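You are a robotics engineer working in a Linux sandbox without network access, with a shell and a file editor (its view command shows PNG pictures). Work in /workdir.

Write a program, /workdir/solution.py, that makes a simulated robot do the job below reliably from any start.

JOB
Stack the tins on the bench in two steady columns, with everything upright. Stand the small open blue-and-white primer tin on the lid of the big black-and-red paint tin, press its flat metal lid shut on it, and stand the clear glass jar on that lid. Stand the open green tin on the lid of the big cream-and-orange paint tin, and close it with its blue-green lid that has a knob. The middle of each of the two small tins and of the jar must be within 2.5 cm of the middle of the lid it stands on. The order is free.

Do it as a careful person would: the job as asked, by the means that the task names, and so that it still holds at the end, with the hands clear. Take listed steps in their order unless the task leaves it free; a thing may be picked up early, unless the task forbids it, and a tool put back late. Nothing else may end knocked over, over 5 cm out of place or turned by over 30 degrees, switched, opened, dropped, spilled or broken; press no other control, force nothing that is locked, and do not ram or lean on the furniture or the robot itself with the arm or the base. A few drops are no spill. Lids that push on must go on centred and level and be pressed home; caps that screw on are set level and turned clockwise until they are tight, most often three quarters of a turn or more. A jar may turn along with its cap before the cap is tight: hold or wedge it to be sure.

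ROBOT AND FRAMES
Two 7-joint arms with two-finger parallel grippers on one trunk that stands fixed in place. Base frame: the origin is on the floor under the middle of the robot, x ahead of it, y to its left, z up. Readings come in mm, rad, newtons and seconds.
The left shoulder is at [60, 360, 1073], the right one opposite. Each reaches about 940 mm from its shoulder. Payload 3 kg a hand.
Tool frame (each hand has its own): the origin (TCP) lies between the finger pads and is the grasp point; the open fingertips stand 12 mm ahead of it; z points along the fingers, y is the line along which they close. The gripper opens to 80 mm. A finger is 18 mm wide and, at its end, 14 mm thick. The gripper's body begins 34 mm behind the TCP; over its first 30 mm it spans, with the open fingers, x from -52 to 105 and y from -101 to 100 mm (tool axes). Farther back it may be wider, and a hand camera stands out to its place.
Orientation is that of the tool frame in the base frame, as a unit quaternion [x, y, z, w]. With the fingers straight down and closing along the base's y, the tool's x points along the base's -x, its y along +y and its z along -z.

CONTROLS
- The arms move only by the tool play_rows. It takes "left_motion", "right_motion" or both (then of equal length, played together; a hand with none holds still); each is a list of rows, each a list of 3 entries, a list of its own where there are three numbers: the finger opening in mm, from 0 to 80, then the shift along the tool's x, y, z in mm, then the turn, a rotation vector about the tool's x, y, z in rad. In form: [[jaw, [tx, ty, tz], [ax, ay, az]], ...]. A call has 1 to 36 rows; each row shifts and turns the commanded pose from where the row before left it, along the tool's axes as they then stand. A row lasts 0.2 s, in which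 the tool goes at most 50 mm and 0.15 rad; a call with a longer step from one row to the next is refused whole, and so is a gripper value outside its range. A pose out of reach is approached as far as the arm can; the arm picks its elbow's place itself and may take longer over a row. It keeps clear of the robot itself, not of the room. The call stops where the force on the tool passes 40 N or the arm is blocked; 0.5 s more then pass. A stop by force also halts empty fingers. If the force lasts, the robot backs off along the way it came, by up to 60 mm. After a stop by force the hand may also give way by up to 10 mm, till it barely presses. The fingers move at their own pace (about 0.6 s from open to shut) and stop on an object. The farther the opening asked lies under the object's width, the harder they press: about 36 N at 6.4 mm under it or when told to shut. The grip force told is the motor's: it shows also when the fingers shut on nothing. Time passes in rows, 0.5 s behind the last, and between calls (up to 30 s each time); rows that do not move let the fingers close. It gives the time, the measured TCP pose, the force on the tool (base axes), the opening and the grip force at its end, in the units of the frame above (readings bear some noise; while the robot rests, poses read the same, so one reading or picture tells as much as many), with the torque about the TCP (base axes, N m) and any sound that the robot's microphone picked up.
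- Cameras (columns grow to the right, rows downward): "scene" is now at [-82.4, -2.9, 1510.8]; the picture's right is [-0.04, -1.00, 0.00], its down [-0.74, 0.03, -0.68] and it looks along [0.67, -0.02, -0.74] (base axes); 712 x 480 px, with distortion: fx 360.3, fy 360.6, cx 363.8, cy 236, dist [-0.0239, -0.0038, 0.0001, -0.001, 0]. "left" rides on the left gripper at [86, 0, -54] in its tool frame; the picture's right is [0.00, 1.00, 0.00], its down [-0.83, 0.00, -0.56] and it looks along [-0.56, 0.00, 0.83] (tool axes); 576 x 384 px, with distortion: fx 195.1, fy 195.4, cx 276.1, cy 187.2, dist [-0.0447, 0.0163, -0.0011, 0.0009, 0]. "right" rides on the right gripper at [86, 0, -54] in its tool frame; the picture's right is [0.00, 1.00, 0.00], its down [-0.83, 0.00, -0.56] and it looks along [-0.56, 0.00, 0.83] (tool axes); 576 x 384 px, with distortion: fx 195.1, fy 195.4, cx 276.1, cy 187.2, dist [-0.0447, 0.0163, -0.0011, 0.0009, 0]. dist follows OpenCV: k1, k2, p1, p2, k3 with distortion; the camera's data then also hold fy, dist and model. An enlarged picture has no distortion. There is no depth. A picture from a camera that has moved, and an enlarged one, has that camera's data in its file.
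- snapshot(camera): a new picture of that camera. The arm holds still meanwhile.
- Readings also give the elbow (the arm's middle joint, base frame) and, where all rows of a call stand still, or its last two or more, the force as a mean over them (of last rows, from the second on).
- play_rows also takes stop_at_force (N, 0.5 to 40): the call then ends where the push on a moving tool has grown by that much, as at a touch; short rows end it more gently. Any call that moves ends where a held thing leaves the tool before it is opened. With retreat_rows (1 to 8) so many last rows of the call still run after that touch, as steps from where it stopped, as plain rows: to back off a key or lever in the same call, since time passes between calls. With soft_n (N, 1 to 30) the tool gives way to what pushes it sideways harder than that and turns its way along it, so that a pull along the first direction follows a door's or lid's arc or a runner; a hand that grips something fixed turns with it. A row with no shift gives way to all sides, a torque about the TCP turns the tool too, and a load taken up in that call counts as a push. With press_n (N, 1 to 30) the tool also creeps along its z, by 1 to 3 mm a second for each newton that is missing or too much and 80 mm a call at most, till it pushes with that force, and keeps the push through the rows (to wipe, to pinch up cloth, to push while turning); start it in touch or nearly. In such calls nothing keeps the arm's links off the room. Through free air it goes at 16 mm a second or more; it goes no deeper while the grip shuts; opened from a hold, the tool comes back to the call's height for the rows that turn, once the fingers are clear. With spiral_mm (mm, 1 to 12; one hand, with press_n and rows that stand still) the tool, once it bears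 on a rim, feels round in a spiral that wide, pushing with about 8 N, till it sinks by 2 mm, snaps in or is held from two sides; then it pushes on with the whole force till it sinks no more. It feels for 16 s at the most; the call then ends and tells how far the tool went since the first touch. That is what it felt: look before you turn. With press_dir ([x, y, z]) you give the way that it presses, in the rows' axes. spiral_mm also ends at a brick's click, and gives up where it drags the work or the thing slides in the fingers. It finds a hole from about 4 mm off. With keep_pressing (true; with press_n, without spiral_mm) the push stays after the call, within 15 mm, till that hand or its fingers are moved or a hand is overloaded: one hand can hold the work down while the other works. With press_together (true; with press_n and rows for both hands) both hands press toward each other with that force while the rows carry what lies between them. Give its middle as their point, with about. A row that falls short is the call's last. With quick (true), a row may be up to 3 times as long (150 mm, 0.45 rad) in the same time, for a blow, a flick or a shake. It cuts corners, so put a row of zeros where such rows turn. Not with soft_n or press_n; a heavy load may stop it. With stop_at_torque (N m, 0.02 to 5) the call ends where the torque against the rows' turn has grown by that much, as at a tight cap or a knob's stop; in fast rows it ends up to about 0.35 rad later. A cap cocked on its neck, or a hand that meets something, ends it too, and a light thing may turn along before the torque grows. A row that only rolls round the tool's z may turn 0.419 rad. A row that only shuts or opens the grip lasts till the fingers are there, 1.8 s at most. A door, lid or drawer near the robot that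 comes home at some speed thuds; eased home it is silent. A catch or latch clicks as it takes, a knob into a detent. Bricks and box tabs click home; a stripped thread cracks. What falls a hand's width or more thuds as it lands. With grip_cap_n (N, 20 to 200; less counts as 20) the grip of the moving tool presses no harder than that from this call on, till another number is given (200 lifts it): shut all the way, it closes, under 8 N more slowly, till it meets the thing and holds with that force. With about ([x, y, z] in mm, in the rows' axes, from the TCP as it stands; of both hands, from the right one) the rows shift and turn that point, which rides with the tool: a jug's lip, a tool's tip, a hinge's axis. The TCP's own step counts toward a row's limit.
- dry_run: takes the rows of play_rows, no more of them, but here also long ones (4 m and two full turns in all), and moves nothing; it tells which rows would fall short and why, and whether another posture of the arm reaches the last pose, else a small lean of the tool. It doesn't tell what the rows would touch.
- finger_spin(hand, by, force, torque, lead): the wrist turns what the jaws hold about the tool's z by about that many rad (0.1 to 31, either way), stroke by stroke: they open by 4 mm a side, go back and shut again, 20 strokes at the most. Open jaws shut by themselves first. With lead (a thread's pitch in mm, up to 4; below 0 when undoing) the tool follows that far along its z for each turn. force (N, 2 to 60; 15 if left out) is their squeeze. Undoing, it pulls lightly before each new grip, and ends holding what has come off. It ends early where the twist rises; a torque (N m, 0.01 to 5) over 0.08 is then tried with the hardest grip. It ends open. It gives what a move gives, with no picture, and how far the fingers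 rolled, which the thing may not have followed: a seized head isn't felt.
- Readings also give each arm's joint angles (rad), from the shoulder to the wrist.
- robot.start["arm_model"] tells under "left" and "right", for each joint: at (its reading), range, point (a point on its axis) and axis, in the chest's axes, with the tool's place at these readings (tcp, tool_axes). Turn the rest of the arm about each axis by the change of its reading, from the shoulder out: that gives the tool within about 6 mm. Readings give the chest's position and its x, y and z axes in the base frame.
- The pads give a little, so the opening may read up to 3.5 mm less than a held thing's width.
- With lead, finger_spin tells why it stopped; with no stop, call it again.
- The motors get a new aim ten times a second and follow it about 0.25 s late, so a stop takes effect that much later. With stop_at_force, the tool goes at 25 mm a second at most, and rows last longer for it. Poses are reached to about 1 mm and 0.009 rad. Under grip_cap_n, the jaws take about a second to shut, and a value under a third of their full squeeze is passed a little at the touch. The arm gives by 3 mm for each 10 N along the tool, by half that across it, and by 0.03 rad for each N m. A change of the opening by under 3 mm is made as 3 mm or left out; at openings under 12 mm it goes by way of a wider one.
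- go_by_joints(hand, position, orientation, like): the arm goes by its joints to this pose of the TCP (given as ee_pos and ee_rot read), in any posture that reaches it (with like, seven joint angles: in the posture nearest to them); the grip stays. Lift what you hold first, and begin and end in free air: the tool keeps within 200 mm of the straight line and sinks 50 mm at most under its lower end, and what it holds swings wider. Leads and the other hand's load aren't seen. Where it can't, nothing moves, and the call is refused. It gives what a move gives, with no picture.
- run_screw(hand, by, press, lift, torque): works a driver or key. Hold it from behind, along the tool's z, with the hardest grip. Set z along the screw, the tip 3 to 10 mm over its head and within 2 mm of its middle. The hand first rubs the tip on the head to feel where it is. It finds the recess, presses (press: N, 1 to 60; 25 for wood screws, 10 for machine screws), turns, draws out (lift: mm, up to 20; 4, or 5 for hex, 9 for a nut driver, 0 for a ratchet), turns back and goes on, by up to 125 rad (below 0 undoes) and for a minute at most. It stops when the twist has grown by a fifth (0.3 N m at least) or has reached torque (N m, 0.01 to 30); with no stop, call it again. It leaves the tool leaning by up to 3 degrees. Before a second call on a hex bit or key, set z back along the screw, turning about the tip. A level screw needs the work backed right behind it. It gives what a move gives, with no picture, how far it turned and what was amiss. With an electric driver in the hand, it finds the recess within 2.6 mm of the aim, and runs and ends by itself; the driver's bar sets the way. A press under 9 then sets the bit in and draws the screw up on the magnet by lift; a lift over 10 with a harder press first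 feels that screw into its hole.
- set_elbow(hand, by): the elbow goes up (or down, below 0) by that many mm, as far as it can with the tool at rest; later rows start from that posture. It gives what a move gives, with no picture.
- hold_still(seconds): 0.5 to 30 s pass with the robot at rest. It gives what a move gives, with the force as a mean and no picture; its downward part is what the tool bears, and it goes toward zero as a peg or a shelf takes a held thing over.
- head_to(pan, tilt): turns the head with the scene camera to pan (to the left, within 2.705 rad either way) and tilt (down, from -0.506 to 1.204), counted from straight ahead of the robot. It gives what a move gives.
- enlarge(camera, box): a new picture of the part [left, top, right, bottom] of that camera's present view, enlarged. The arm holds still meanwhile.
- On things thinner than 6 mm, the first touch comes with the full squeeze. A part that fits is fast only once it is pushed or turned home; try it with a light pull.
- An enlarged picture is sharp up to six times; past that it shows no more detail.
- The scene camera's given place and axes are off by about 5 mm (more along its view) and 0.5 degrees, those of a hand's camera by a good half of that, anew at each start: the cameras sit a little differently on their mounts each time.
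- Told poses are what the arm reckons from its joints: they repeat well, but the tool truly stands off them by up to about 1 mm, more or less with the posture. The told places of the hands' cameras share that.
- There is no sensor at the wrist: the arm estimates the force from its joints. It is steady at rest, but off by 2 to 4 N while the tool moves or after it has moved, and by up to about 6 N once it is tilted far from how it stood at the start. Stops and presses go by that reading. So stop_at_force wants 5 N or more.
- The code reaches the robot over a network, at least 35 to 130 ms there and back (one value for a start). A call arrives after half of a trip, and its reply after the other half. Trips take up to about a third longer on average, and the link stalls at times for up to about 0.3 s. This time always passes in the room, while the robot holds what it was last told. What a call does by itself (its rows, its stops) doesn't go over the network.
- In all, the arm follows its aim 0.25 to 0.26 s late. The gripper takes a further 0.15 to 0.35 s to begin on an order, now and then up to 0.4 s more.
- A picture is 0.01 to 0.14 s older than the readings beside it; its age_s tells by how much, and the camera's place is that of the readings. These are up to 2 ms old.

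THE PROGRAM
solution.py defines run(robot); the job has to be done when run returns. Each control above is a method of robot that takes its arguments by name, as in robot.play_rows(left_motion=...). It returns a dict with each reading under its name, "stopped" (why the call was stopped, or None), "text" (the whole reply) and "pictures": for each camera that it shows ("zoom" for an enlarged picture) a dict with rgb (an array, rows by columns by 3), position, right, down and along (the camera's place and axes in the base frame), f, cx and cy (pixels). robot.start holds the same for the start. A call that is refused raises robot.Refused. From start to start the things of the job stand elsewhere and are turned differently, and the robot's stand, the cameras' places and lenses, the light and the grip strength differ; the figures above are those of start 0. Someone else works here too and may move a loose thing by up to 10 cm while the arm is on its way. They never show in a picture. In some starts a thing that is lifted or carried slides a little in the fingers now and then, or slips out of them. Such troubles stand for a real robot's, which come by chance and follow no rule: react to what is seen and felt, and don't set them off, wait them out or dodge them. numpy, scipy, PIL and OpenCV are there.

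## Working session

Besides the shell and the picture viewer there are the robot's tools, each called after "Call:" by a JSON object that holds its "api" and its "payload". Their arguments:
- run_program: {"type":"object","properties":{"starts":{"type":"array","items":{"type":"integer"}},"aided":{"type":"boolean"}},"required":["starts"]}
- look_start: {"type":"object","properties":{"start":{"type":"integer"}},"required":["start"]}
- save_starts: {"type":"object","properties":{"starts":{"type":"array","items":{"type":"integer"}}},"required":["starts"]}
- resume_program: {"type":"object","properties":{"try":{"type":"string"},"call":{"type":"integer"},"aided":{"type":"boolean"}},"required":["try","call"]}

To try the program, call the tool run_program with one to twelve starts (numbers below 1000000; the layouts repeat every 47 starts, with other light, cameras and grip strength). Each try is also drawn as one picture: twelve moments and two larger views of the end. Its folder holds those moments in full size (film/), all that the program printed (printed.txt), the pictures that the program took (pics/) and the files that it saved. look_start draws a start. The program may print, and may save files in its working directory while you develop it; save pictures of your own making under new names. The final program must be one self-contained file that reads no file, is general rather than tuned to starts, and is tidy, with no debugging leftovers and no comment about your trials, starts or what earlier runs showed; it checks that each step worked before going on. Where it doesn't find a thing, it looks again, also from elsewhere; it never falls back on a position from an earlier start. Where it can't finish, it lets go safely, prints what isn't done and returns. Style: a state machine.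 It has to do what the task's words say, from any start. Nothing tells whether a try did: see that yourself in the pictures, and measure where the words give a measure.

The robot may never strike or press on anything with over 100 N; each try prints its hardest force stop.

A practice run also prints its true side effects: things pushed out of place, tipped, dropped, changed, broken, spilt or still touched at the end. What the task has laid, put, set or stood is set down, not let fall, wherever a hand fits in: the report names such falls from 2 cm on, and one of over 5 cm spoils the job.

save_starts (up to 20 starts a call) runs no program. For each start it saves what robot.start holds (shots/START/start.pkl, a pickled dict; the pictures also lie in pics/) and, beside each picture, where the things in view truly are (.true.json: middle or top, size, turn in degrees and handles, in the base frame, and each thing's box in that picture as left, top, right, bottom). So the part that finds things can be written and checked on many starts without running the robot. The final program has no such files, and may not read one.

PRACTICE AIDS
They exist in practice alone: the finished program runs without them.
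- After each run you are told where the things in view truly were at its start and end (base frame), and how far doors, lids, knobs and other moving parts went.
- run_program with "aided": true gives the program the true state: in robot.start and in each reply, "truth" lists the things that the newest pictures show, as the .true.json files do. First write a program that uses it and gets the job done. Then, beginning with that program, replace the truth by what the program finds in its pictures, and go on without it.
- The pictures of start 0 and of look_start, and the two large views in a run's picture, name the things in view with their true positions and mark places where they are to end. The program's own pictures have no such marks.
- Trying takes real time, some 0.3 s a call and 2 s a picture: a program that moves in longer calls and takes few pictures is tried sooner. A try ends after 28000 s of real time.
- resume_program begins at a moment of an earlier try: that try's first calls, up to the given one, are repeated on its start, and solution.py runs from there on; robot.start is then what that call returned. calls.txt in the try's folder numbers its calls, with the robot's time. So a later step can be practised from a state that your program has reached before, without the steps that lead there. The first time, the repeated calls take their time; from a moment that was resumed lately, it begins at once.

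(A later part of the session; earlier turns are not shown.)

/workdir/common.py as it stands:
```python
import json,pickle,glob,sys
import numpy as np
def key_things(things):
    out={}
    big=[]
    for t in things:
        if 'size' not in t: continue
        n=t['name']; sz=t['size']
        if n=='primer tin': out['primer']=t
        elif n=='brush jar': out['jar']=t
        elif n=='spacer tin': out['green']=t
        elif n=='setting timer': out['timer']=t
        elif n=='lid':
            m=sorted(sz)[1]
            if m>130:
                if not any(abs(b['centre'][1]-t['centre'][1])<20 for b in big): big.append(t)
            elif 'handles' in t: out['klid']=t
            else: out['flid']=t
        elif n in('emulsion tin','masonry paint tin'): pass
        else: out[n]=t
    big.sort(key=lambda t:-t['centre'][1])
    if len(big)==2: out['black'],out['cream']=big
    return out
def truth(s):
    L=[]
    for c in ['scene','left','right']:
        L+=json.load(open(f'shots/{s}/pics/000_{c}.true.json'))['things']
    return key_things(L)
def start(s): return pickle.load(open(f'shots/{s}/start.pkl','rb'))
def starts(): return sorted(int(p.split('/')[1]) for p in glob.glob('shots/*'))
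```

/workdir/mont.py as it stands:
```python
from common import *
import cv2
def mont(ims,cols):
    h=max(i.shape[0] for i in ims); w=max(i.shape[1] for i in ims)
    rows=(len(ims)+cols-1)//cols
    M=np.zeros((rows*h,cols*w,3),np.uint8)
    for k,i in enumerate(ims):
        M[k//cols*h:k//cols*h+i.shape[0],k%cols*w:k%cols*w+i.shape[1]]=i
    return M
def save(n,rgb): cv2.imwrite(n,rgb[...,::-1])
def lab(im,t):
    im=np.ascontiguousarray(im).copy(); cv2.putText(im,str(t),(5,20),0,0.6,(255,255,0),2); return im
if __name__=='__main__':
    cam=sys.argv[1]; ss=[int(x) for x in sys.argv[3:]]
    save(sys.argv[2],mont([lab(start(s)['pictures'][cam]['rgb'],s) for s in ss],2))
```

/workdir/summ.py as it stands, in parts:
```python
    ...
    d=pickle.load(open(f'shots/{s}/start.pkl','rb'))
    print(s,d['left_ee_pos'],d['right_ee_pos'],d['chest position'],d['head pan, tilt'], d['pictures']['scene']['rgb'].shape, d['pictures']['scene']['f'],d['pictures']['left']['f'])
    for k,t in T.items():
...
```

View /workdir/v/a.png

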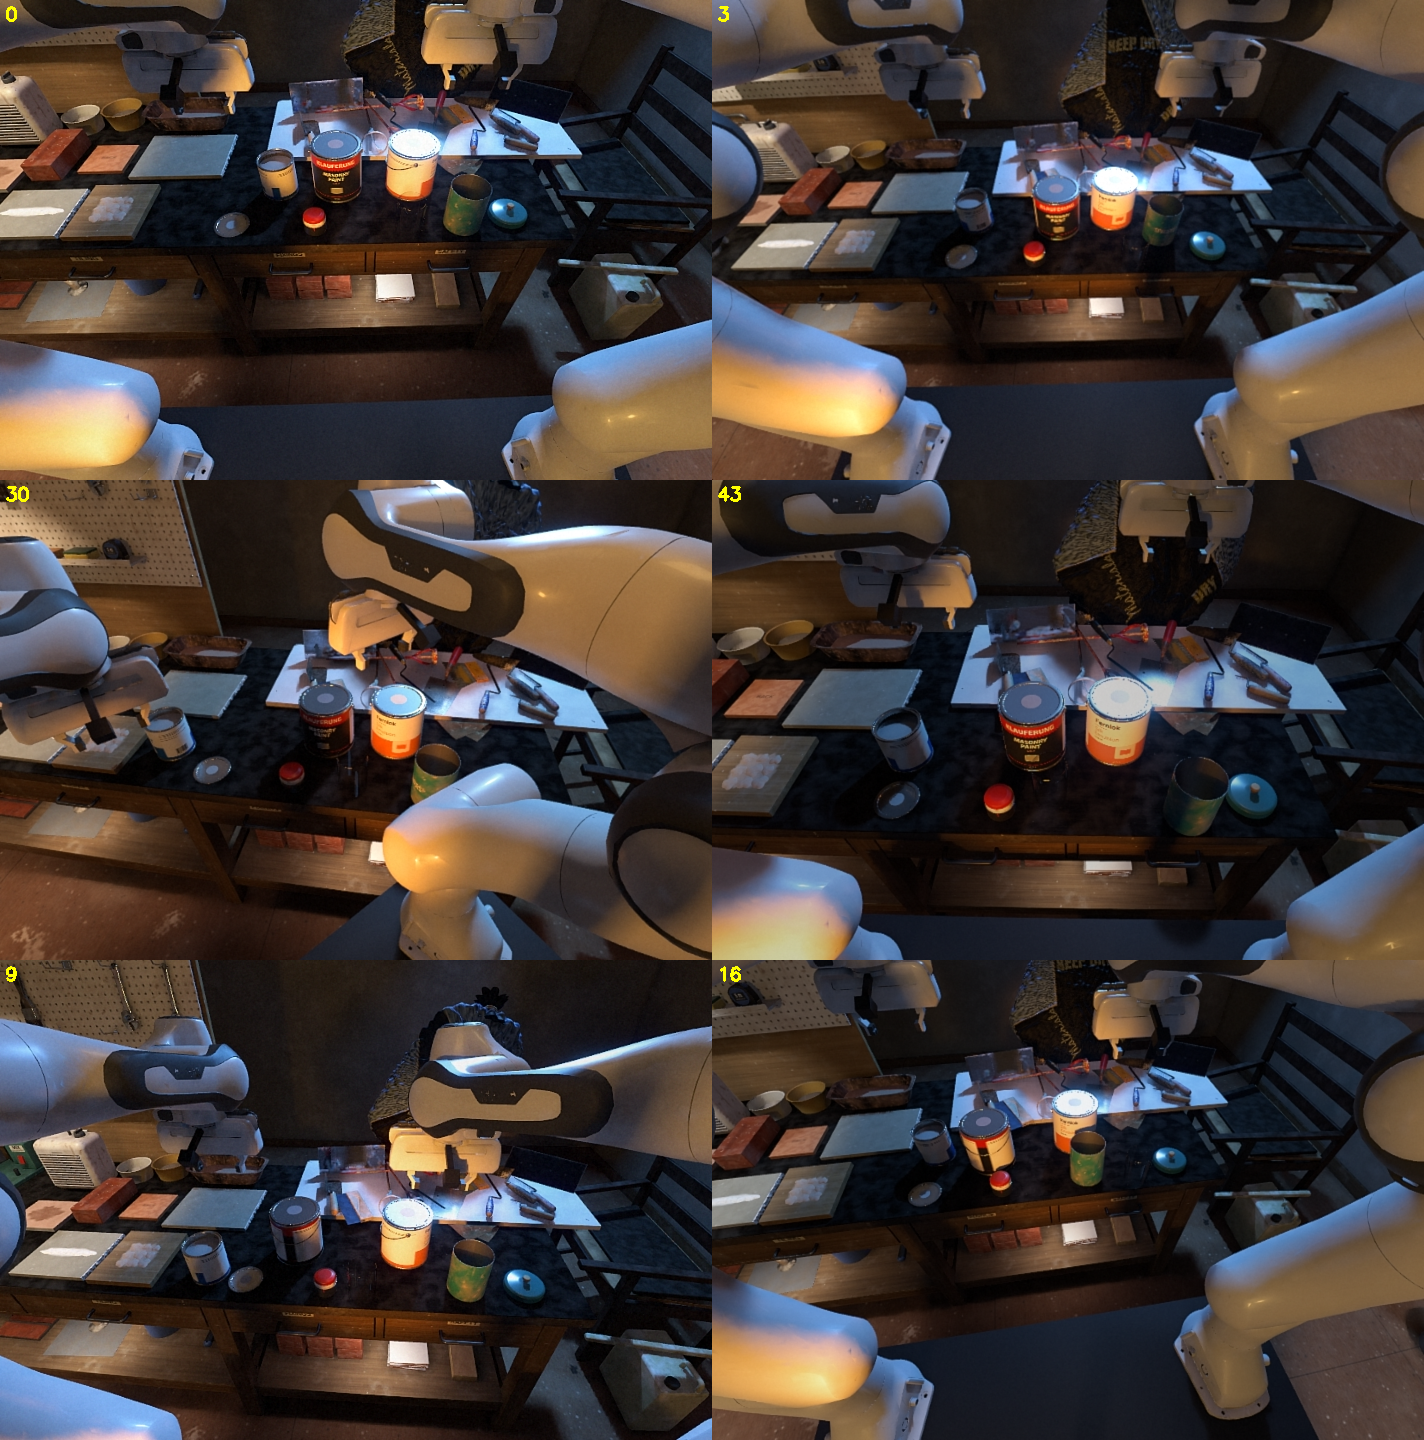

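```bash
cd /workdir; cat > lib0.py <<'E'
import numpy as np, cv2, pickle
from scipy.spatial.transform import Rotation as Rot
def unit(v):
    v=np.asarray(v,float); return v/np.linalg.norm(v)
def down(yaw=0.0):
    return Rot.from_euler('z',yaw).as_matrix()@np.diag([-1.,1,-1])
def frame(z,y):
    z=unit(z); y=np.asarray(y,float); y=unit(y-z*(y@z)); return np.c_[np.cross(y,z),y,z]
def key_things(things):
    out={}; big=[]
    for t in things:
        if 'size' not in t: continue
        n=t['name']; sz=t['size']
        if n=='primer tin': out['primer']=t
        elif n=='brush jar': out['jar']=t
        elif n=='spacer tin': out['green']=t
        elif n=='setting timer': out['timer']=t
        elif n=='lid':
            m=max(sz)
            if m>130:
                if not any(np.linalg.norm(np.subtract(b['centre'],t['centre']))<20 for b in big): big.append(t)
            elif 'handles' in t: out['klid']=t
            else: out['flid']=t
    big.sort(key=lambda t:-t['centre'][1])
    if len(big)==2: out['black'],out['cream']=big
    return out
class B:
    def __init__(s,robot):
        s.r=robot; s.last=robot.start; s.jaw={h:(80. if robot.start[h+'_width']>78 else (0. if robot.start[h+'_grasp_force']>3 else robot.start[h+'_width'])) for h in('left','right')}; s.n=0
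    def pose(s,h):
        return np.array(s.last[h+'_ee_pos'],float),Rot.from_quat(s.last[h+'_ee_rot']).as_matrix()
    def rows(s,h,way,jaw=None,step=45,ang=0.14,n=None):
        p,R=s.pose(h); out=[]
        jaw=s.jaw[h] if jaw is None else jaw
        for q,Q in way:
            q=np.asarray(q,float); Q=R if Q is None else Q
            rv=Rot.from_matrix(R.T@Q).as_rotvec()
            k=n or int(max(1,np.ceil(np.linalg.norm(q-p)/step),np.ceil(np.linalg.norm(rv)/ang)))
            for i in range(k):
                Ri=R@Rot.from_rotvec(rv*i/k).as_matrix()
                out.append([float(jaw),(Ri.T@(q-p)/k).tolist(),(rv/k).tolist()])
            p,R=q,Q
        return out
    def go(s,h,p,R=None,jaw=None,step=45,ang=0.14,**kw):
        return s.path(h,[(p,R)],jaw,step,ang,**kw)
    def path(s,h,way,jaw=None,step=45,ang=0.14,**kw):
        rows=s.rows(h,way,jaw,step,ang)
        if jaw is not None: s.jaw[h]=jaw
        for i in range(0,len(rows),36):
            s.last=s.r.play_rows(**{h+'_motion':rows[i:i+36]},**kw)
            if s.last['stopped']: break
        s.say(h,'go %s'%np.round(way[-1][0],1))
        return s.last
    def grip(s,h,jaw,n=1,**kw):
        s.jaw[h]=jaw
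        s.last=s.r.play_rows(**{h+'_motion':[[jaw,[0,0,0],[0,0,0]]]*n},**kw); s.say(h,'grip %s'%jaw); return s.last
    def say(s,h,t):
        L=s.last
        print('%6.1f'%L['time_s'],h,t,'->',L[h+'_ee_pos'],'F',L[h+'_force'],'T',L[h+'_ft_torque'],'w',L[h+'_width'],L[h+'_grasp_force'],'stop',L['stopped'],L.get('sound',''))
    def snap(s,cam,name=None):
        r=s.r.snapshot(camera=cam); s.shot=r
        return r['pictures'][cam]
    def zoom(s,cam,P,half):
        pic=s.snap(cam); u,v=project(pic,P); d=(np.asarray(P)-pic['position'])@pic['along']; k=half*pic['f']/d
        H,W=pic['rgb'].shape[:2]
        box=[int(max(0,u-k*1.5)),int(max(0,v-k)),int(min(W,u+k*1.5)),int(min(H,v+k))]
        r=s.r.enlarge(camera=cam,box=box); s.shot=r
        return r['pictures']['zoom']
def project(pic,P):
    d=np.asarray(P,float)-pic['position']
    x=d@pic['right']/(d@pic['along']); y=d@pic['down']/(d@pic['along'])
    if 'dist' in pic:
        k1,k2,p1,p2,k3=pic['dist']; r2=x*x+y*y; g=1+k1*r2+k2*r2*r2+k3*r2**3
        x,y=x*g+2*p1*x*y+p2*(r2+2*x*x),y*g+p1*(r2+2*y*y)+2*p2*x*y
    return np.stack([pic['cx']+pic['f']*x,pic['cy']+pic.get('fy',pic['f'])*y],-1)
E
cat > e1.py <<'E'
def run(robot):
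    b=B(robot); print(type(robot.start['truth'])); print(robot.start['truth'])
    tr=robot.start['truth']; T=key_things(tr['things'] if isinstance(tr,dict) else tr)
    for k in ['flid','primer','jar','green','klid','black']:
        z=b.zoom('scene',T[k]['centre'],100)
    print({k:(v if k!='rgb' else v.shape) for k,v in z.items()}); print(b.shot['text']); print(b.shot.keys())
    for h,k,hz in [('left','flid',1000),('left','primer',1020),('right','jar',1020),('right','green',1030),('right','klid',1020)]:
        c=np.array(T[k]['centre'])
        r=b.go(h,[c[0]-(50 if 'lid' in k else 10),c[1],hz],down())
        print(r['text']); print(r.keys(), list(r['pictures']))
        b.zoom(h,c,85)
    c=np.array(T['flid']['centre'])
    b.go('left',[c[0]-120,c[1],1000],down())
    b.go('left',[c[0]-120,c[1],810],down())
    b.zoom('left',c,45)
    R=Rot.from_euler('y',-0.5).as_matrix()@down()
    b.go('left',[c[0]-120,c[1],800],R)
    b.zoom('left',c,45)
E
cat lib0.py e1.py > solution.py
```

```text
(no output)
```

Call:
{"api": "run_program", "payload": {"starts": [0], "aided": true}}

```text
start 0: the program ran to its end; ended at 16 s after 34 calls; force stops 0; side effects: none; picture: runs/004_start0/film.png
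truly, at the start (base frame, mm): primer tin middle [801.0, 228.0, 820.0], turned 87.0 degrees; lid middle [810.0, 50.0, 921.0], turned -90.0 degrees; lid middle [650.0, 350.0, 764.0], turned -90.0 degrees; brush jar middle [618.0, -151.0, 817.0], turned -96.0 degrees; spacer tin middle [643.0, -308.0, 829.0], turned 33.0 degrees; lid middle [812.0, -176.0, 921.0], turned -2.0 degrees; lid middle [670.0, -450.0, 784.0], turned -90.0 degrees; dial middle [630.0, 110.0, 810.0], turned to 0.0 degrees (shut 0.0, open 355.0); setting timer middle [630.0, 110.0, 779.0], turned -90.0 degrees
truly, at the end (base frame, mm): primer tin middle [801.0, 228.0, 820.0], turned 87.0 degrees; lid middle [810.0, 50.0, 921.0], turned -90.0 degrees; lid middle [650.0, 350.0, 764.0], turned -90.0 degrees; brush jar middle [618.0, -151.0, 817.0], turned -96.0 degrees; spacer tin middle [643.0, -308.0, 829.0], turned 33.0 degrees; lid middle [812.0, -176.0, 921.0], turned -2.0 degrees; lid middle [670.0, -450.0, 784.0], turned -90.0 degrees; dial middle [630.0, 110.0, 810.0], turned to 0.0 degrees (shut 0.0, open 355.0); setting timer middle [630.0, 110.0, 779.0], turned -90.0 degrees; fixings drawer middle [785.0, 192.0, 634.0], slid to 0.0 (shut 0.0, open 330.0); emulsion tin middle [812.0, -176.0, 840.0], turned -2.0 degrees; tan rag middle [913.0, -364.0, 765.0], its own corners [[938.0, -272.0, 769.0], [859.0, -395.0, 763.0], [940.0, -452.0, 767.0], [860.0, -332.0, 763.0]], 62% lying open; plywood spot board middle [710.0, 710.0, 773.0], turned -90.0 degrees; masonry paint tin middle [810.0, 50.0, 840.0], turned -90.0 degrees
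truly, parts that move: dial turns from 0 (shut) to 355 (open) degrees: 0 at the start, 0 to 0 on the way, 0 at the end; fixings drawer slides from 0 (shut) to 330 (open) mm: 0 at the start, 0 to 0 on the way, 0 at the end; safety drawer slides from 0 (shut) to 330 (open) mm: 0 at the start, 0 to 0 on the way, 0 at the end
: 79.9
right_grasp_force: 0.2
right_joint angles: [0.014, 0.122, 0.079, 2.026, -0.009, 0.993, 0.094]
right_elbow: [180.1, -351.8, 1377.0]
right joints allow a turn about the tool's z of: [1.92, -3.665]
chest position: [-0.1, 0.2, 1072.9]
chest axes: [[1.0, 0.0, 0.0001], [0.0, 1.0, -0.0002], [-0.0001, 0.0002, 1.0]]
head pan, tilt: [-0.035, 0.829]
dict_keys(['stopped', 'text', 'time_s', 'left_ee_pos', 'left_ee_rot', 'left_force', 'left_ft_torque', 'left_width', 'left_grasp_force', 'left_joint angles', 'left_elbow', 'right_ee_pos', 'right_ee_rot', 'right_force', 'right_ft_torque', 'right_width', 'right_grasp_force', 'right_joint angles', 'right_elbow', "right joints allow a turn about the tool's z of", 'chest position', 'chest axes', 'head pan, tilt', 'truth', 'pictures']) []
   8.9 right go [ 620. -450. 1020.] -> [620.4, -450.0, 1020.5] F [1.1, -0.4, 1.2] T [0.13, 0.19, 0.01] w 79.9 0.1 stop None 
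time_s: 8.9
left_ee_pos: [790.2, 228.8, 1019.2]
left_ee_rot: [-0.001, 1.0, 0.001, 0.0]
left_force: [0.6, 1.4, -0.5]
left_ft_torque: [-0.13, 0.05, 0.03]
left_width: 79.9
left_grasp_force: 0.0
left_joint angles: [0.143, 0.684, 0.051, 1.201, -0.035, 1.26, 0.195]
left_elbow: [320.0, 317.9, 1265.9]
right_ee_pos: [620.4, -450.0, 1020.5]
right_ee_rot: [-0.001, 1.0, 0.001, 0.0]
right_force: [1.1, -0.4, 1.2]
right_ft_torque: [0.13, 0.19, 0.01]
right_width: 79.9
right_grasp_force: 0.1
right_joint angles: [-0.126, 0.112, -0.035, 2.065, 0.009, 0.967, -0.168]
right_elbow: [176.1, -378.1, 1378.0]
right joints allow a turn about the tool's z of: [2.269, -3.491]
chest position: [0.0, 0.2, 1072.9]
chest axes: [[1.0, 0.0, 0.0], [0.0, 1.0, -0.0002], [0.0, 0.0002, 1.0]]
head pan, tilt: [-0.035, 0.829]
dict_keys(['stopped', 'text', 'time_s', 'left_ee_pos', 'left_ee_rot', 'left_force', 'left_ft_torque', 'left_width', 'left_grasp_force', 'left_joint angles', 'left_elbow', 'right_ee_pos', 'right_ee_rot', 'right_force', 'right_ft_torque', 'right_width', 'right_grasp_force', 'right_joint angles', 'right_elbow', "right joints allow a turn about the tool's z of", 'chest position', 'chest axes', 'head pan, tilt', 'truth', 'pictures']) []
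  11.8 left go [ 530.  350. 1000.] -> [531.4, 350.5, 999.4] F [0.5, 0.3, -0.1] T [-0.1, -0.02, 0.09] w 79.9 0.0 stop None 
  14.1 left go [530. 350. 810.] -> [530.0, 349.2, 809.8] F [0.1, 0.3, 0.0] T [0.14, -0.07, 0.14] w 79.9 0.1 stop None 
  15.5 left go [530. 350. 800.] -> [529.6, 350.4, 800.2] F [0.4, 1.1, -0.2] T [0.02, -0.09, 0.16] w 79.9 0.1 stop None
```

```bash
cd /workdir; ls runs/004_start0 runs/004_start0/pics; cat runs/004_start0/calls.txt | cut -c1-150| head -8; head -c 3500 runs/004_start0/printed.txt | tail -c 1800; python3 -c "
from mont import *
fs=sorted(glob.glob('runs/004_start0/pics/*zoom.png')); ims=[cv2.imread(f)[...,::-1] for f in fs]; print([i.shape for i in ims])
save('v/a.png',mont(ims[:6],2)); save('v/b.png',mont(ims[6:],3))"
```

```text
runs/004_start0:
calls.txt
film
film.png
pics
printed.txt
solution.py

runs/004_start0/pics:
000_left.json
000_left.png
000_right.json
000_right.png
000_scene.json
000_scene.png
001_scene.json
001_scene.png
002_zoom.json
002_zoom.png
003_scene.json
003_scene.png
004_zoom.json
004_zoom.png
005_scene.json
005_scene.png
006_zoom.json
006_zoom.png
007_scene.json
007_scene.png
008_zoom.json
008_zoom.png
009_scene.json
009_scene.png
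010_zoom.json
010_zoom.png
011_scene.json
011_scene.png
012_zoom.json
012_zoom.png
014_left.json
014_left.png
015_zoom.json
015_zoom.png
017_left.json
017_left.png
018_zoom.json
018_zoom.png
021_right.json
021_right.png
022_zoom.json
022_zoom.png
024_right.json
024_right.png
025_zoom.json
025_zoom.png
027_right.json
027_right.png
028_zoom.json
028_zoom.png
032_left.json
032_left.png
033_zoom.json
033_zoom.png
035_left.json
035_left.png
036_zoom.json
036_zoom.png
1 0.1 s snapshot
2 0.1 s enlarge
3 0.2 s snapshot
4 0.2 s enlarge
5 0.3 s snapshot
6 0.4 s enlarge
7 0.4 s snapshot
8 0.5 s enlarge
 own', 'truth', 'pictures'])
   2.3 left go [ 600.  350. 1000.] -> [600.0, 349.5, 1001.1] F [-0.6, 1.6, 0.4] T [-0.16, -0.04, 0.1] w 79.9 0.0 stop None 
time_s: 2.3
left_ee_pos: [600.0, 349.5, 1001.1]
left_ee_rot: [0.0, 1.0, 0.0, -0.001]
left_force: [-0.6, 1.6, 0.4]
left_ft_torque: [-0.16, -0.04, 0.1]
left_width: 79.9
left_grasp_force: 0.0
left_joint angles: [0.019, 0.061, 0.0, 2.185, 0.0, 0.899, 0.019]
left_elbow: [161.1, 358.1, 1383.0]
right_ee_pos: [519.6, -212.7, 1233.6]
right_ee_rot: [0.0, 1.0, 0.0, 0.0]
right_force: [-0.9, -0.3, 0.0]
right_ft_torque: [0.09, -0.15, 0.12]
right_width: 79.9
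right_grasp_force: 0.0
right_joint angles: [0.14, -0.244, 0.148, 1.92, 0.035, 1.464, 0.279]
right_elbow: [60.9, -348.0, 1399.1]
left joints allow a turn about the tool's z of: [3.665, -1.92]
chest position: [-0.3, -0.2, 1072.9]
chest axes: [[1.0, 0.0, 0.0003], [0.0, 1.0, 0.0002], [-0.0003, -0.0002, 1.0]]
head pan, tilt: [-0.035, 0.829]
dict_keys(['stopped', 'text', 'time_s', 'left_ee_pos', 'left_ee_rot', 'left_force', 'left_ft_torque', 'left_width', 'left_grasp_force', 'left_joint angles', 'left_elbow', 'right_ee_pos', 'right_ee_rot', 'right_force', 'right_ft_torque', 'right_width', 'right_grasp_force', 'right_joint angles', 'right_elbow', "left joints allow a turn about the tool's z of", 'chest position', 'chest axes', 'head pan, tilt', 'truth', 'pictures']) []
   4.2 left go [ 791.  228. 1020.] -> [790.6, 229.1, 1019.3] F [0.0, 1.1, 0.2] T [-0.07, -0.11, -0.02] w 79.9 0.0 stop None 
time_s: 4.2
left_ee_pos: [790.6, 229.1, 1019.3]
left_ee_rot: [-0.001, 1.0, 0.002, -0.002]
left_force: [0.0, 1.1, 0.2]
left_ft_torque: [-0.07, -0.11, -0.02]
left_width: 79.9
left_grasp_force: 0.0
left_joint angles: [0.145, 0.689, 0.051, 1.19, -0.037, 1.267, 0.195]
left_elbow: [321.1, 317.9, 1263.9]
ri[(481, 712, 3), (481, 712, 3), (481, 712, 3), (481, 712, 3), (481, 712, 3), (481, 712, 3), (384, 576, 3), (384, 576, 3), (384, 576, 3), (384, 576, 3), (384, 576, 3), (384, 576, 3), (384, 576, 3)]
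```

View /workdir/v/a.png

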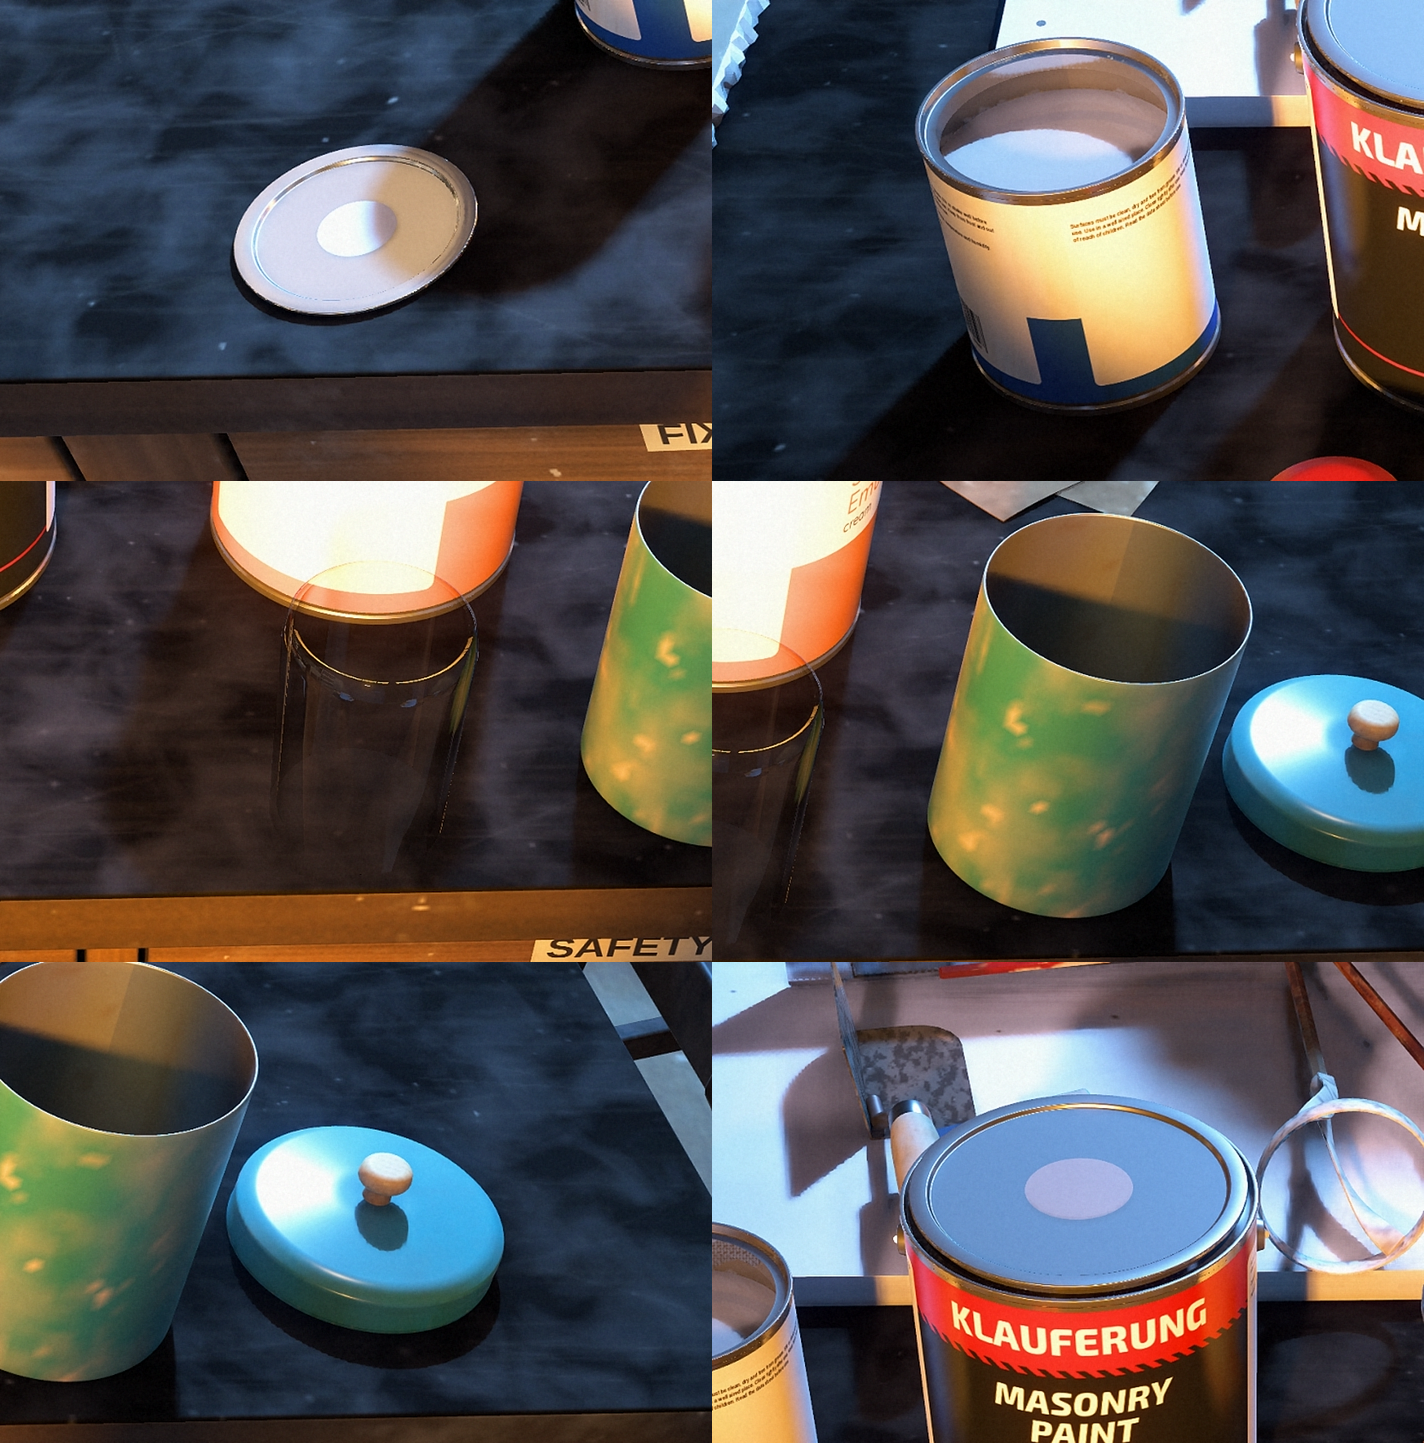

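View /workdir/v/b.png

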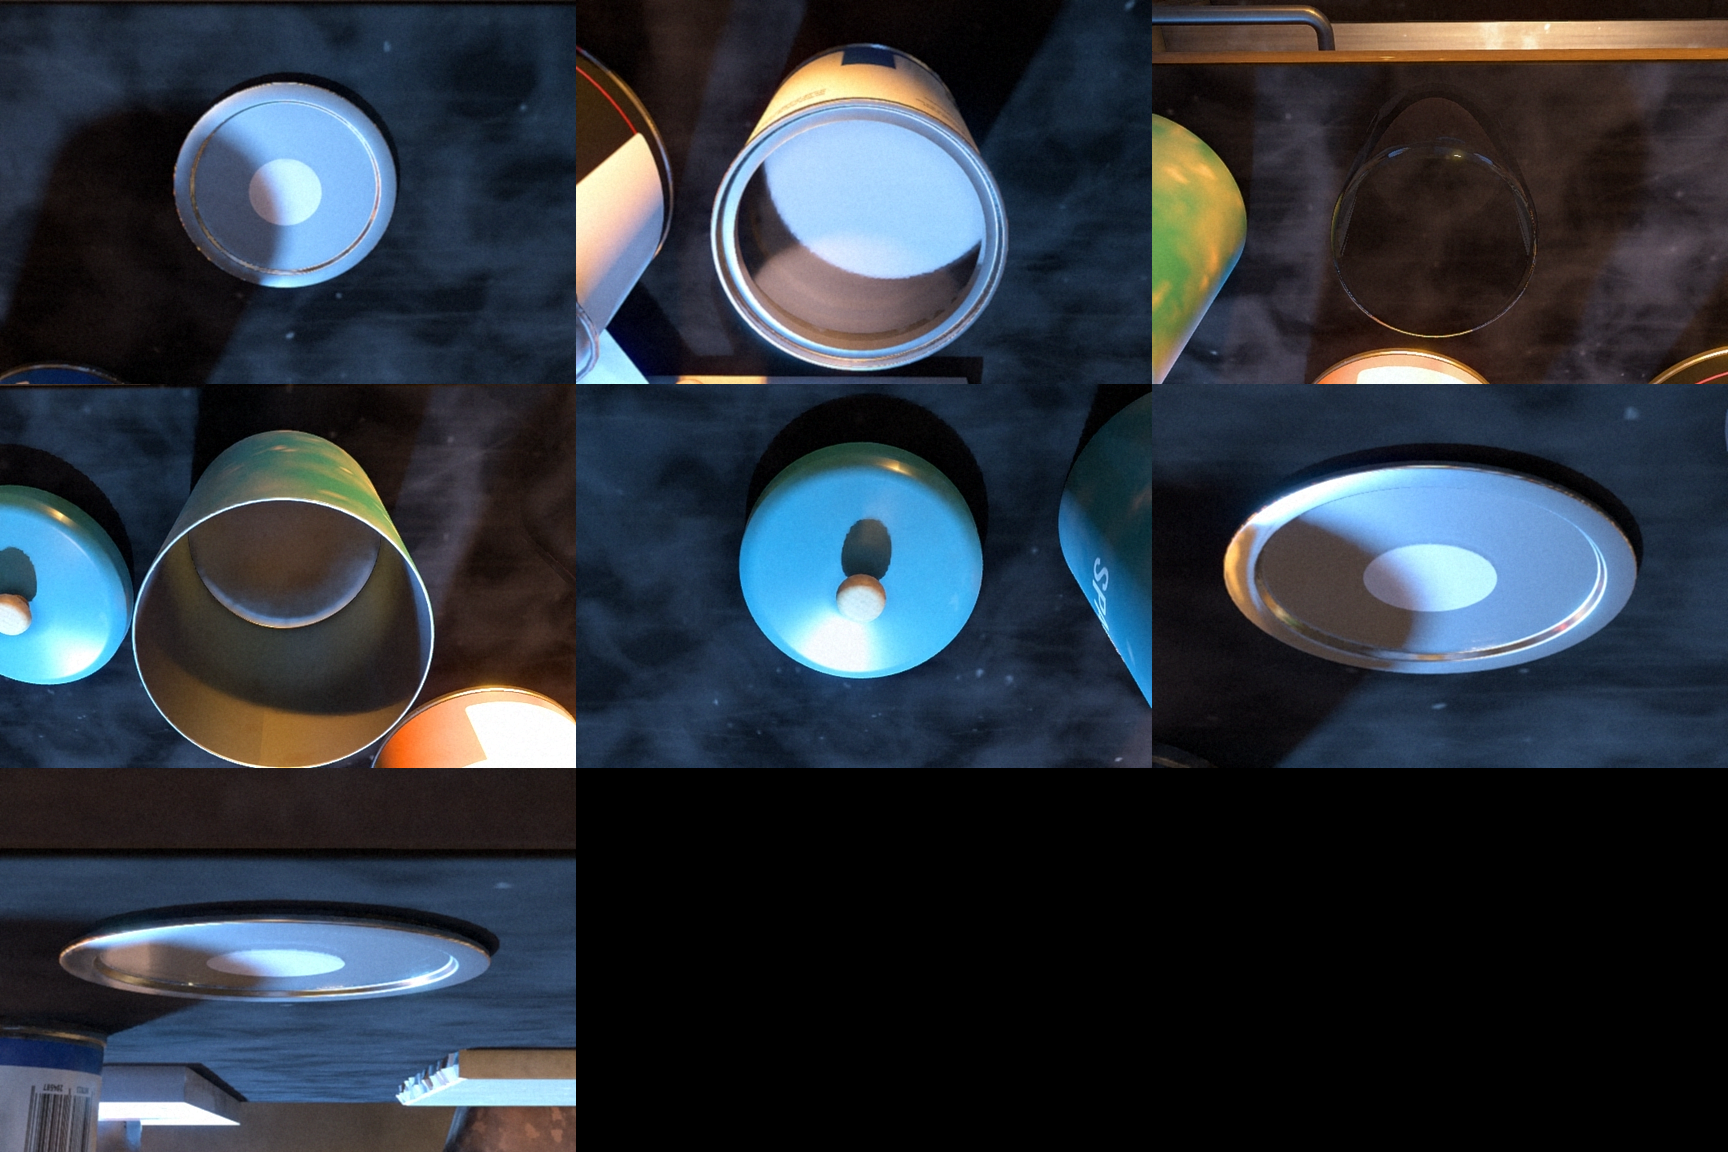

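```bash
cd /workdir; cat > e2.py <<'E'
def run(robot):
    b=B(robot)
    tr=robot.start['truth']; T=key_things(tr['things'] if isinstance(tr,dict) else tr)
    c=np.array(T['flid']['centre']); h='left'
    b.go(h,[c[0],c[1],800],down(),jaw=0)
    for dx in [0,-25,-52,-80]:
        b.go(h,[c[0]+dx,c[1],790],down())
        b.go(h,[c[0]+dx,c[1],780],down())
        r=b.grip(h,0,n=15,press_n=8)
        if dx==0: print(r['text'])
        b.go(h,[c[0]+dx,c[1],790],down())
    # radial pinch on the flange
    b.go(h,[c[0],c[1]+47,790],down(),jaw=30)
    b.go(h,[c[0],c[1]+47,780],down(),jaw=30)
    b.grip(h,30,n=12,press_n=4)
    b.grip(h,0,n=6)
    b.zoom('scene',c,80)
    p,R=b.pose(h)
    r=b.go(h,p+[0,0,15],step=5); print(r['text'])
    b.zoom('scene',c,80)
    print(key_things(b.shot['truth'])['flid'])
    b.go(h,p,step=5)
    b.grip(h,30)
    b.go(h,p+[0,0,100])
E
cat lib0.py e2.py > solution.py
```

```text
(no output)
```

Call:
{"api": "run_program", "payload": {"starts": [0], "aided": true}}

```text
start 0: the program ran to its end; ended at 38 s after 29 calls; force stops 0; side effects: none; picture: runs/005_start0/film.png
truly, at the start (base frame, mm): primer tin middle [801.0, 228.0, 820.0], turned 87.0 degrees; lid middle [810.0, 50.0, 921.0], turned -90.0 degrees; lid middle [650.0, 350.0, 764.0], turned -90.0 degrees; brush jar middle [618.0, -151.0, 817.0], turned -96.0 degrees; spacer tin middle [643.0, -308.0, 829.0], turned 33.0 degrees; lid middle [812.0, -176.0, 921.0], turned -2.0 degrees; lid middle [670.0, -450.0, 784.0], turned -90.0 degrees; dial middle [630.0, 110.0, 810.0], turned to 0.0 degrees (shut 0.0, open 355.0); setting timer middle [630.0, 110.0, 779.0], turned -90.0 degrees
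truly, at the end (base frame, mm): primer tin middle [801.0, 228.0, 820.0], turned 87.0 degrees; lid middle [810.0, 50.0, 921.0], turned -90.0 degrees; lid middle [653.0, 352.0, 764.0], turned -90.0 degrees; brush jar middle [618.0, -151.0, 817.0], turned -96.0 degrees; spacer tin middle [643.0, -308.0, 829.0], turned 33.0 degrees; lid middle [812.0, -176.0, 921.0], turned -2.0 degrees; lid middle [670.0, -450.0, 784.0], turned -90.0 degrees; dial middle [630.0, 110.0, 810.0], turned to 0.0 degrees (shut 0.0, open 355.0); setting timer middle [630.0, 110.0, 779.0], turned -90.0 degrees; plywood spot board middle [710.0, 710.0, 773.0], turned -90.0 degrees; fixings drawer middle [785.0, 192.0, 634.0], slid to 0.0 (shut 0.0, open 330.0); masonry paint tin middle [810.0, 50.0, 840.0], turned -90.0 degrees; plasterboard offcut middle [985.0, 578.0, 768.0], turned -90.0 degrees
truly, parts that move: dial turns from 0 (shut) to 355 (open) degrees: 0 at the start, 0 to 0 on the way, 0 at the end; fixings drawer slides from 0 (shut) to 330 (open) mm: 0 at the start, 0 to 0 on the way, 0 at the end; tiling drawer slides from 0 (shut) to 330 (open) mm: 0 at the start, 0 to 0 on the way, 0 at the end
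-0.05, -0.14, 0.17] w 0.0 26.3 stop None 
  19.9 left go [598. 350. 790.] -> [597.9, 349.9, 786.8] F [0.4, 0.7, -0.9] T [0.04, -0.14, 0.05] w 0.0 26.3 stop None 
  20.6 left go [570. 350. 790.] -> [568.7, 350.5, 789.5] F [1.3, 0.5, -0.2] T [0.06, 0.06, 0.06] w 0.0 26.9 stop None 
  21.4 left go [570. 350. 780.] -> [570.8, 349.3, 780.6] F [0.2, 1.0, 0.1] T [-0.2, 0.03, 0.04] w 0.0 26.5 stop None 
  24.9 left grip 0 -> [570.6, 349.3, 773.9] F [-2.6, 1.4, 8.1] T [-0.22, 0.06, 0.09] w 0.0 26.2 stop None 
  25.9 left go [570. 350. 790.] -> [570.3, 350.6, 787.3] F [-0.4, 1.5, -0.7] T [-0.25, 0.07, 0.11] w 0.0 26.0 stop None 
  27.0 left go [650. 397. 790.] -> [649.3, 397.1, 789.6] F [-0.4, 0.1, 0.5] T [0.01, -0.15, -0.04] w 29.9 0.1 stop None 
  27.8 left go [650. 397. 780.] -> [650.5, 397.0, 779.9] F [0.7, 0.3, 0.5] T [-0.02, -0.04, 0.07] w 29.9 0.2 stop None 
  30.7 left grip 30 -> [651.0, 397.0, 777.1] F [-0.4, 0.1, 4.2] T [-0.12, -0.03, 0.05] w 29.9 0.0 stop None 
  32.9 left grip 0 -> [651.2, 396.2, 777.4] F [0.9, 0.5, 2.9] T [-0.06, -0.02, 0.03] w 0.0 27.8 stop None 
  34.1 left go [651.2 396.2 792.4] -> [650.7, 396.7, 791.1] F [-0.1, 0.8, -0.3] T [0.01, -0.09, -0.15] w 0.0 27.5 stop None 
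time_s: 34.1
left_ee_pos: [650.7, 396.7, 791.1]
left_ee_rot: [0.001, 1.0, -0.001, 0.001]
left_force: [-0.1, 0.8, -0.3]
left_ft_torque: [0.01, -0.09, -0.15]
left_width: 0.0
left_grasp_force: 27.5
left_joint angles: [-0.07, 0.583, 0.009, 2.046, -0.003, 0.513, -0.063]
left_elbow: [302.1, 376.2, 1292.1]
right_ee_pos: [520.1, -212.4, 1233.4]
right_ee_rot: [0.0, 1.0, 0.0, 0.0]
right_force: [-0.9, -1.4, -0.2]
right_ft_torque: [0.34, 0.01, 0.17]
right_width: 79.9
right_grasp_force: 0.1
right_joint angles: [0.14, -0.244, 0.148, 1.92, 0.035, 1.464, 0.279]
right_elbow: [60.9, -348.0, 1399.1]
left joints allow a turn about the tool's z of: [4.189, -2.793]
chest position: [0.1, 0.1, 1072.9]
chest axes: [[1.0, 0.0, -0.0001], [0.0, 1.0, -0.0001], [0.0001, 0.0001, 1.0]]
head pan, tilt: [-0.035, 0.829]
{'name': 'lid', 'centre': [653.0, 352.0, 764.0], 'size': [105.0, 105.0, 4.0], 'yaw': -90.0, 'tilt': 0, 'foot_top_z': [762.0, 765.0]}
  35.4 left go [651.2 396.2 777.4] -> [651.5, 395.6, 777.7] F [0.3, 1.1, -0.6] T [-0.09, -0.04, -0.03] w 0.0 28.0 stop None 
  36.5 left grip 30 -> [651.3, 396.0, 777.7] F [0.3, 1.1, -0.6] T [-0.07, -0.04, -0.05] w 29.9 0.0 stop None 
  37.7 left go [651.2 396.2 877.4] -> [650.3, 396.2, 876.5] F [-0.2, 1.9, -1.0] T [-0.25, -0.08, -0.02] w 29.9 0.1 stop None
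```

```bash
cd /workdir; grep -E "grip" runs/005_start0/printed.txt; grep -vE "^ +[0-9]|^(left|right)_|^chest|^head|^time" runs/005_start0/printed.txt; cat runs/005_start0/pics/*zoom.json | head -1;  python3 -c "
from mont import *
fs=sorted(glob.glob('runs/005_start0/pics/*zoom.png')); ims=[cv2.imread(f)[...,::-1] for f in fs]
save('v/a.png',mont(ims[:6],2))"; ls runs/005_start0/film
```

```text
   7.6 left grip 0 -> [651.0, 349.8, 777.3] F [-2.7, 1.3, 8.1] T [-0.07, -0.08, 0.16] w 0.0 26.4 stop None 
  13.3 left grip 0 -> [625.5, 349.2, 777.2] F [-1.7, 0.4, 8.2] T [0.02, -0.18, 0.11] w 0.0 26.8 stop None 
  19.1 left grip 0 -> [598.7, 349.9, 777.1] F [0.5, 1.0, 6.3] T [-0.05, -0.14, 0.17] w 0.0 26.3 stop None 
  24.9 left grip 0 -> [570.6, 349.3, 773.9] F [-2.6, 1.4, 8.1] T [-0.22, 0.06, 0.09] w 0.0 26.2 stop None 
  30.7 left grip 30 -> [651.0, 397.0, 777.1] F [-0.4, 0.1, 4.2] T [-0.12, -0.03, 0.05] w 29.9 0.0 stop None 
  32.9 left grip 0 -> [651.2, 396.2, 777.4] F [0.9, 0.5, 2.9] T [-0.06, -0.02, 0.03] w 0.0 27.8 stop None 
  36.5 left grip 30 -> [651.3, 396.0, 777.7] F [0.3, 1.1, -0.6] T [-0.07, -0.04, -0.05] w 29.9 0.0 stop None 
left joints allow a turn about the tool's z of: [4.363, -2.618]
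left joints allow a turn about the tool's z of: [4.189, -2.793]
{'name': 'lid', 'centre': [653.0, 352.0, 764.0], 'size': [105.0, 105.0, 4.0], 'yaw': -90.0, 'tilt': 0, 'foot_top_z': [762.0, 765.0]}
{"position": [-82.5, -2.9, 1510.8], "right": [-0.0356, -0.9994, 0.0], "down": [-0.7372, 0.0263, -0.6752], "along": [0.6747, -0.024, -0.7377], "f": 3028.2, "cx": 1467.3, "cy": 320.8, "age_s": 0.015}{"position": [-82.5, -2.9, 1510.8], "right": [-0.0356, -0.9994, 0.0], "down": [-0.7372, 0.0263, -0.6751], "along": [0.6747, -0.024, -0.7377], "f": 3028.2, "cx": 1467.3, "cy": 324.7, "age_s": 0.043}00_0s.png
01_8s.png
02_8s.png
03_13s.png
04_19s.png
05_25s.png
06_25s.png
07_31s.png
08_33s.png
09_34s.png
10_34s.png
11_38s.png
```

View /workdir/runs/005_start0/film.png

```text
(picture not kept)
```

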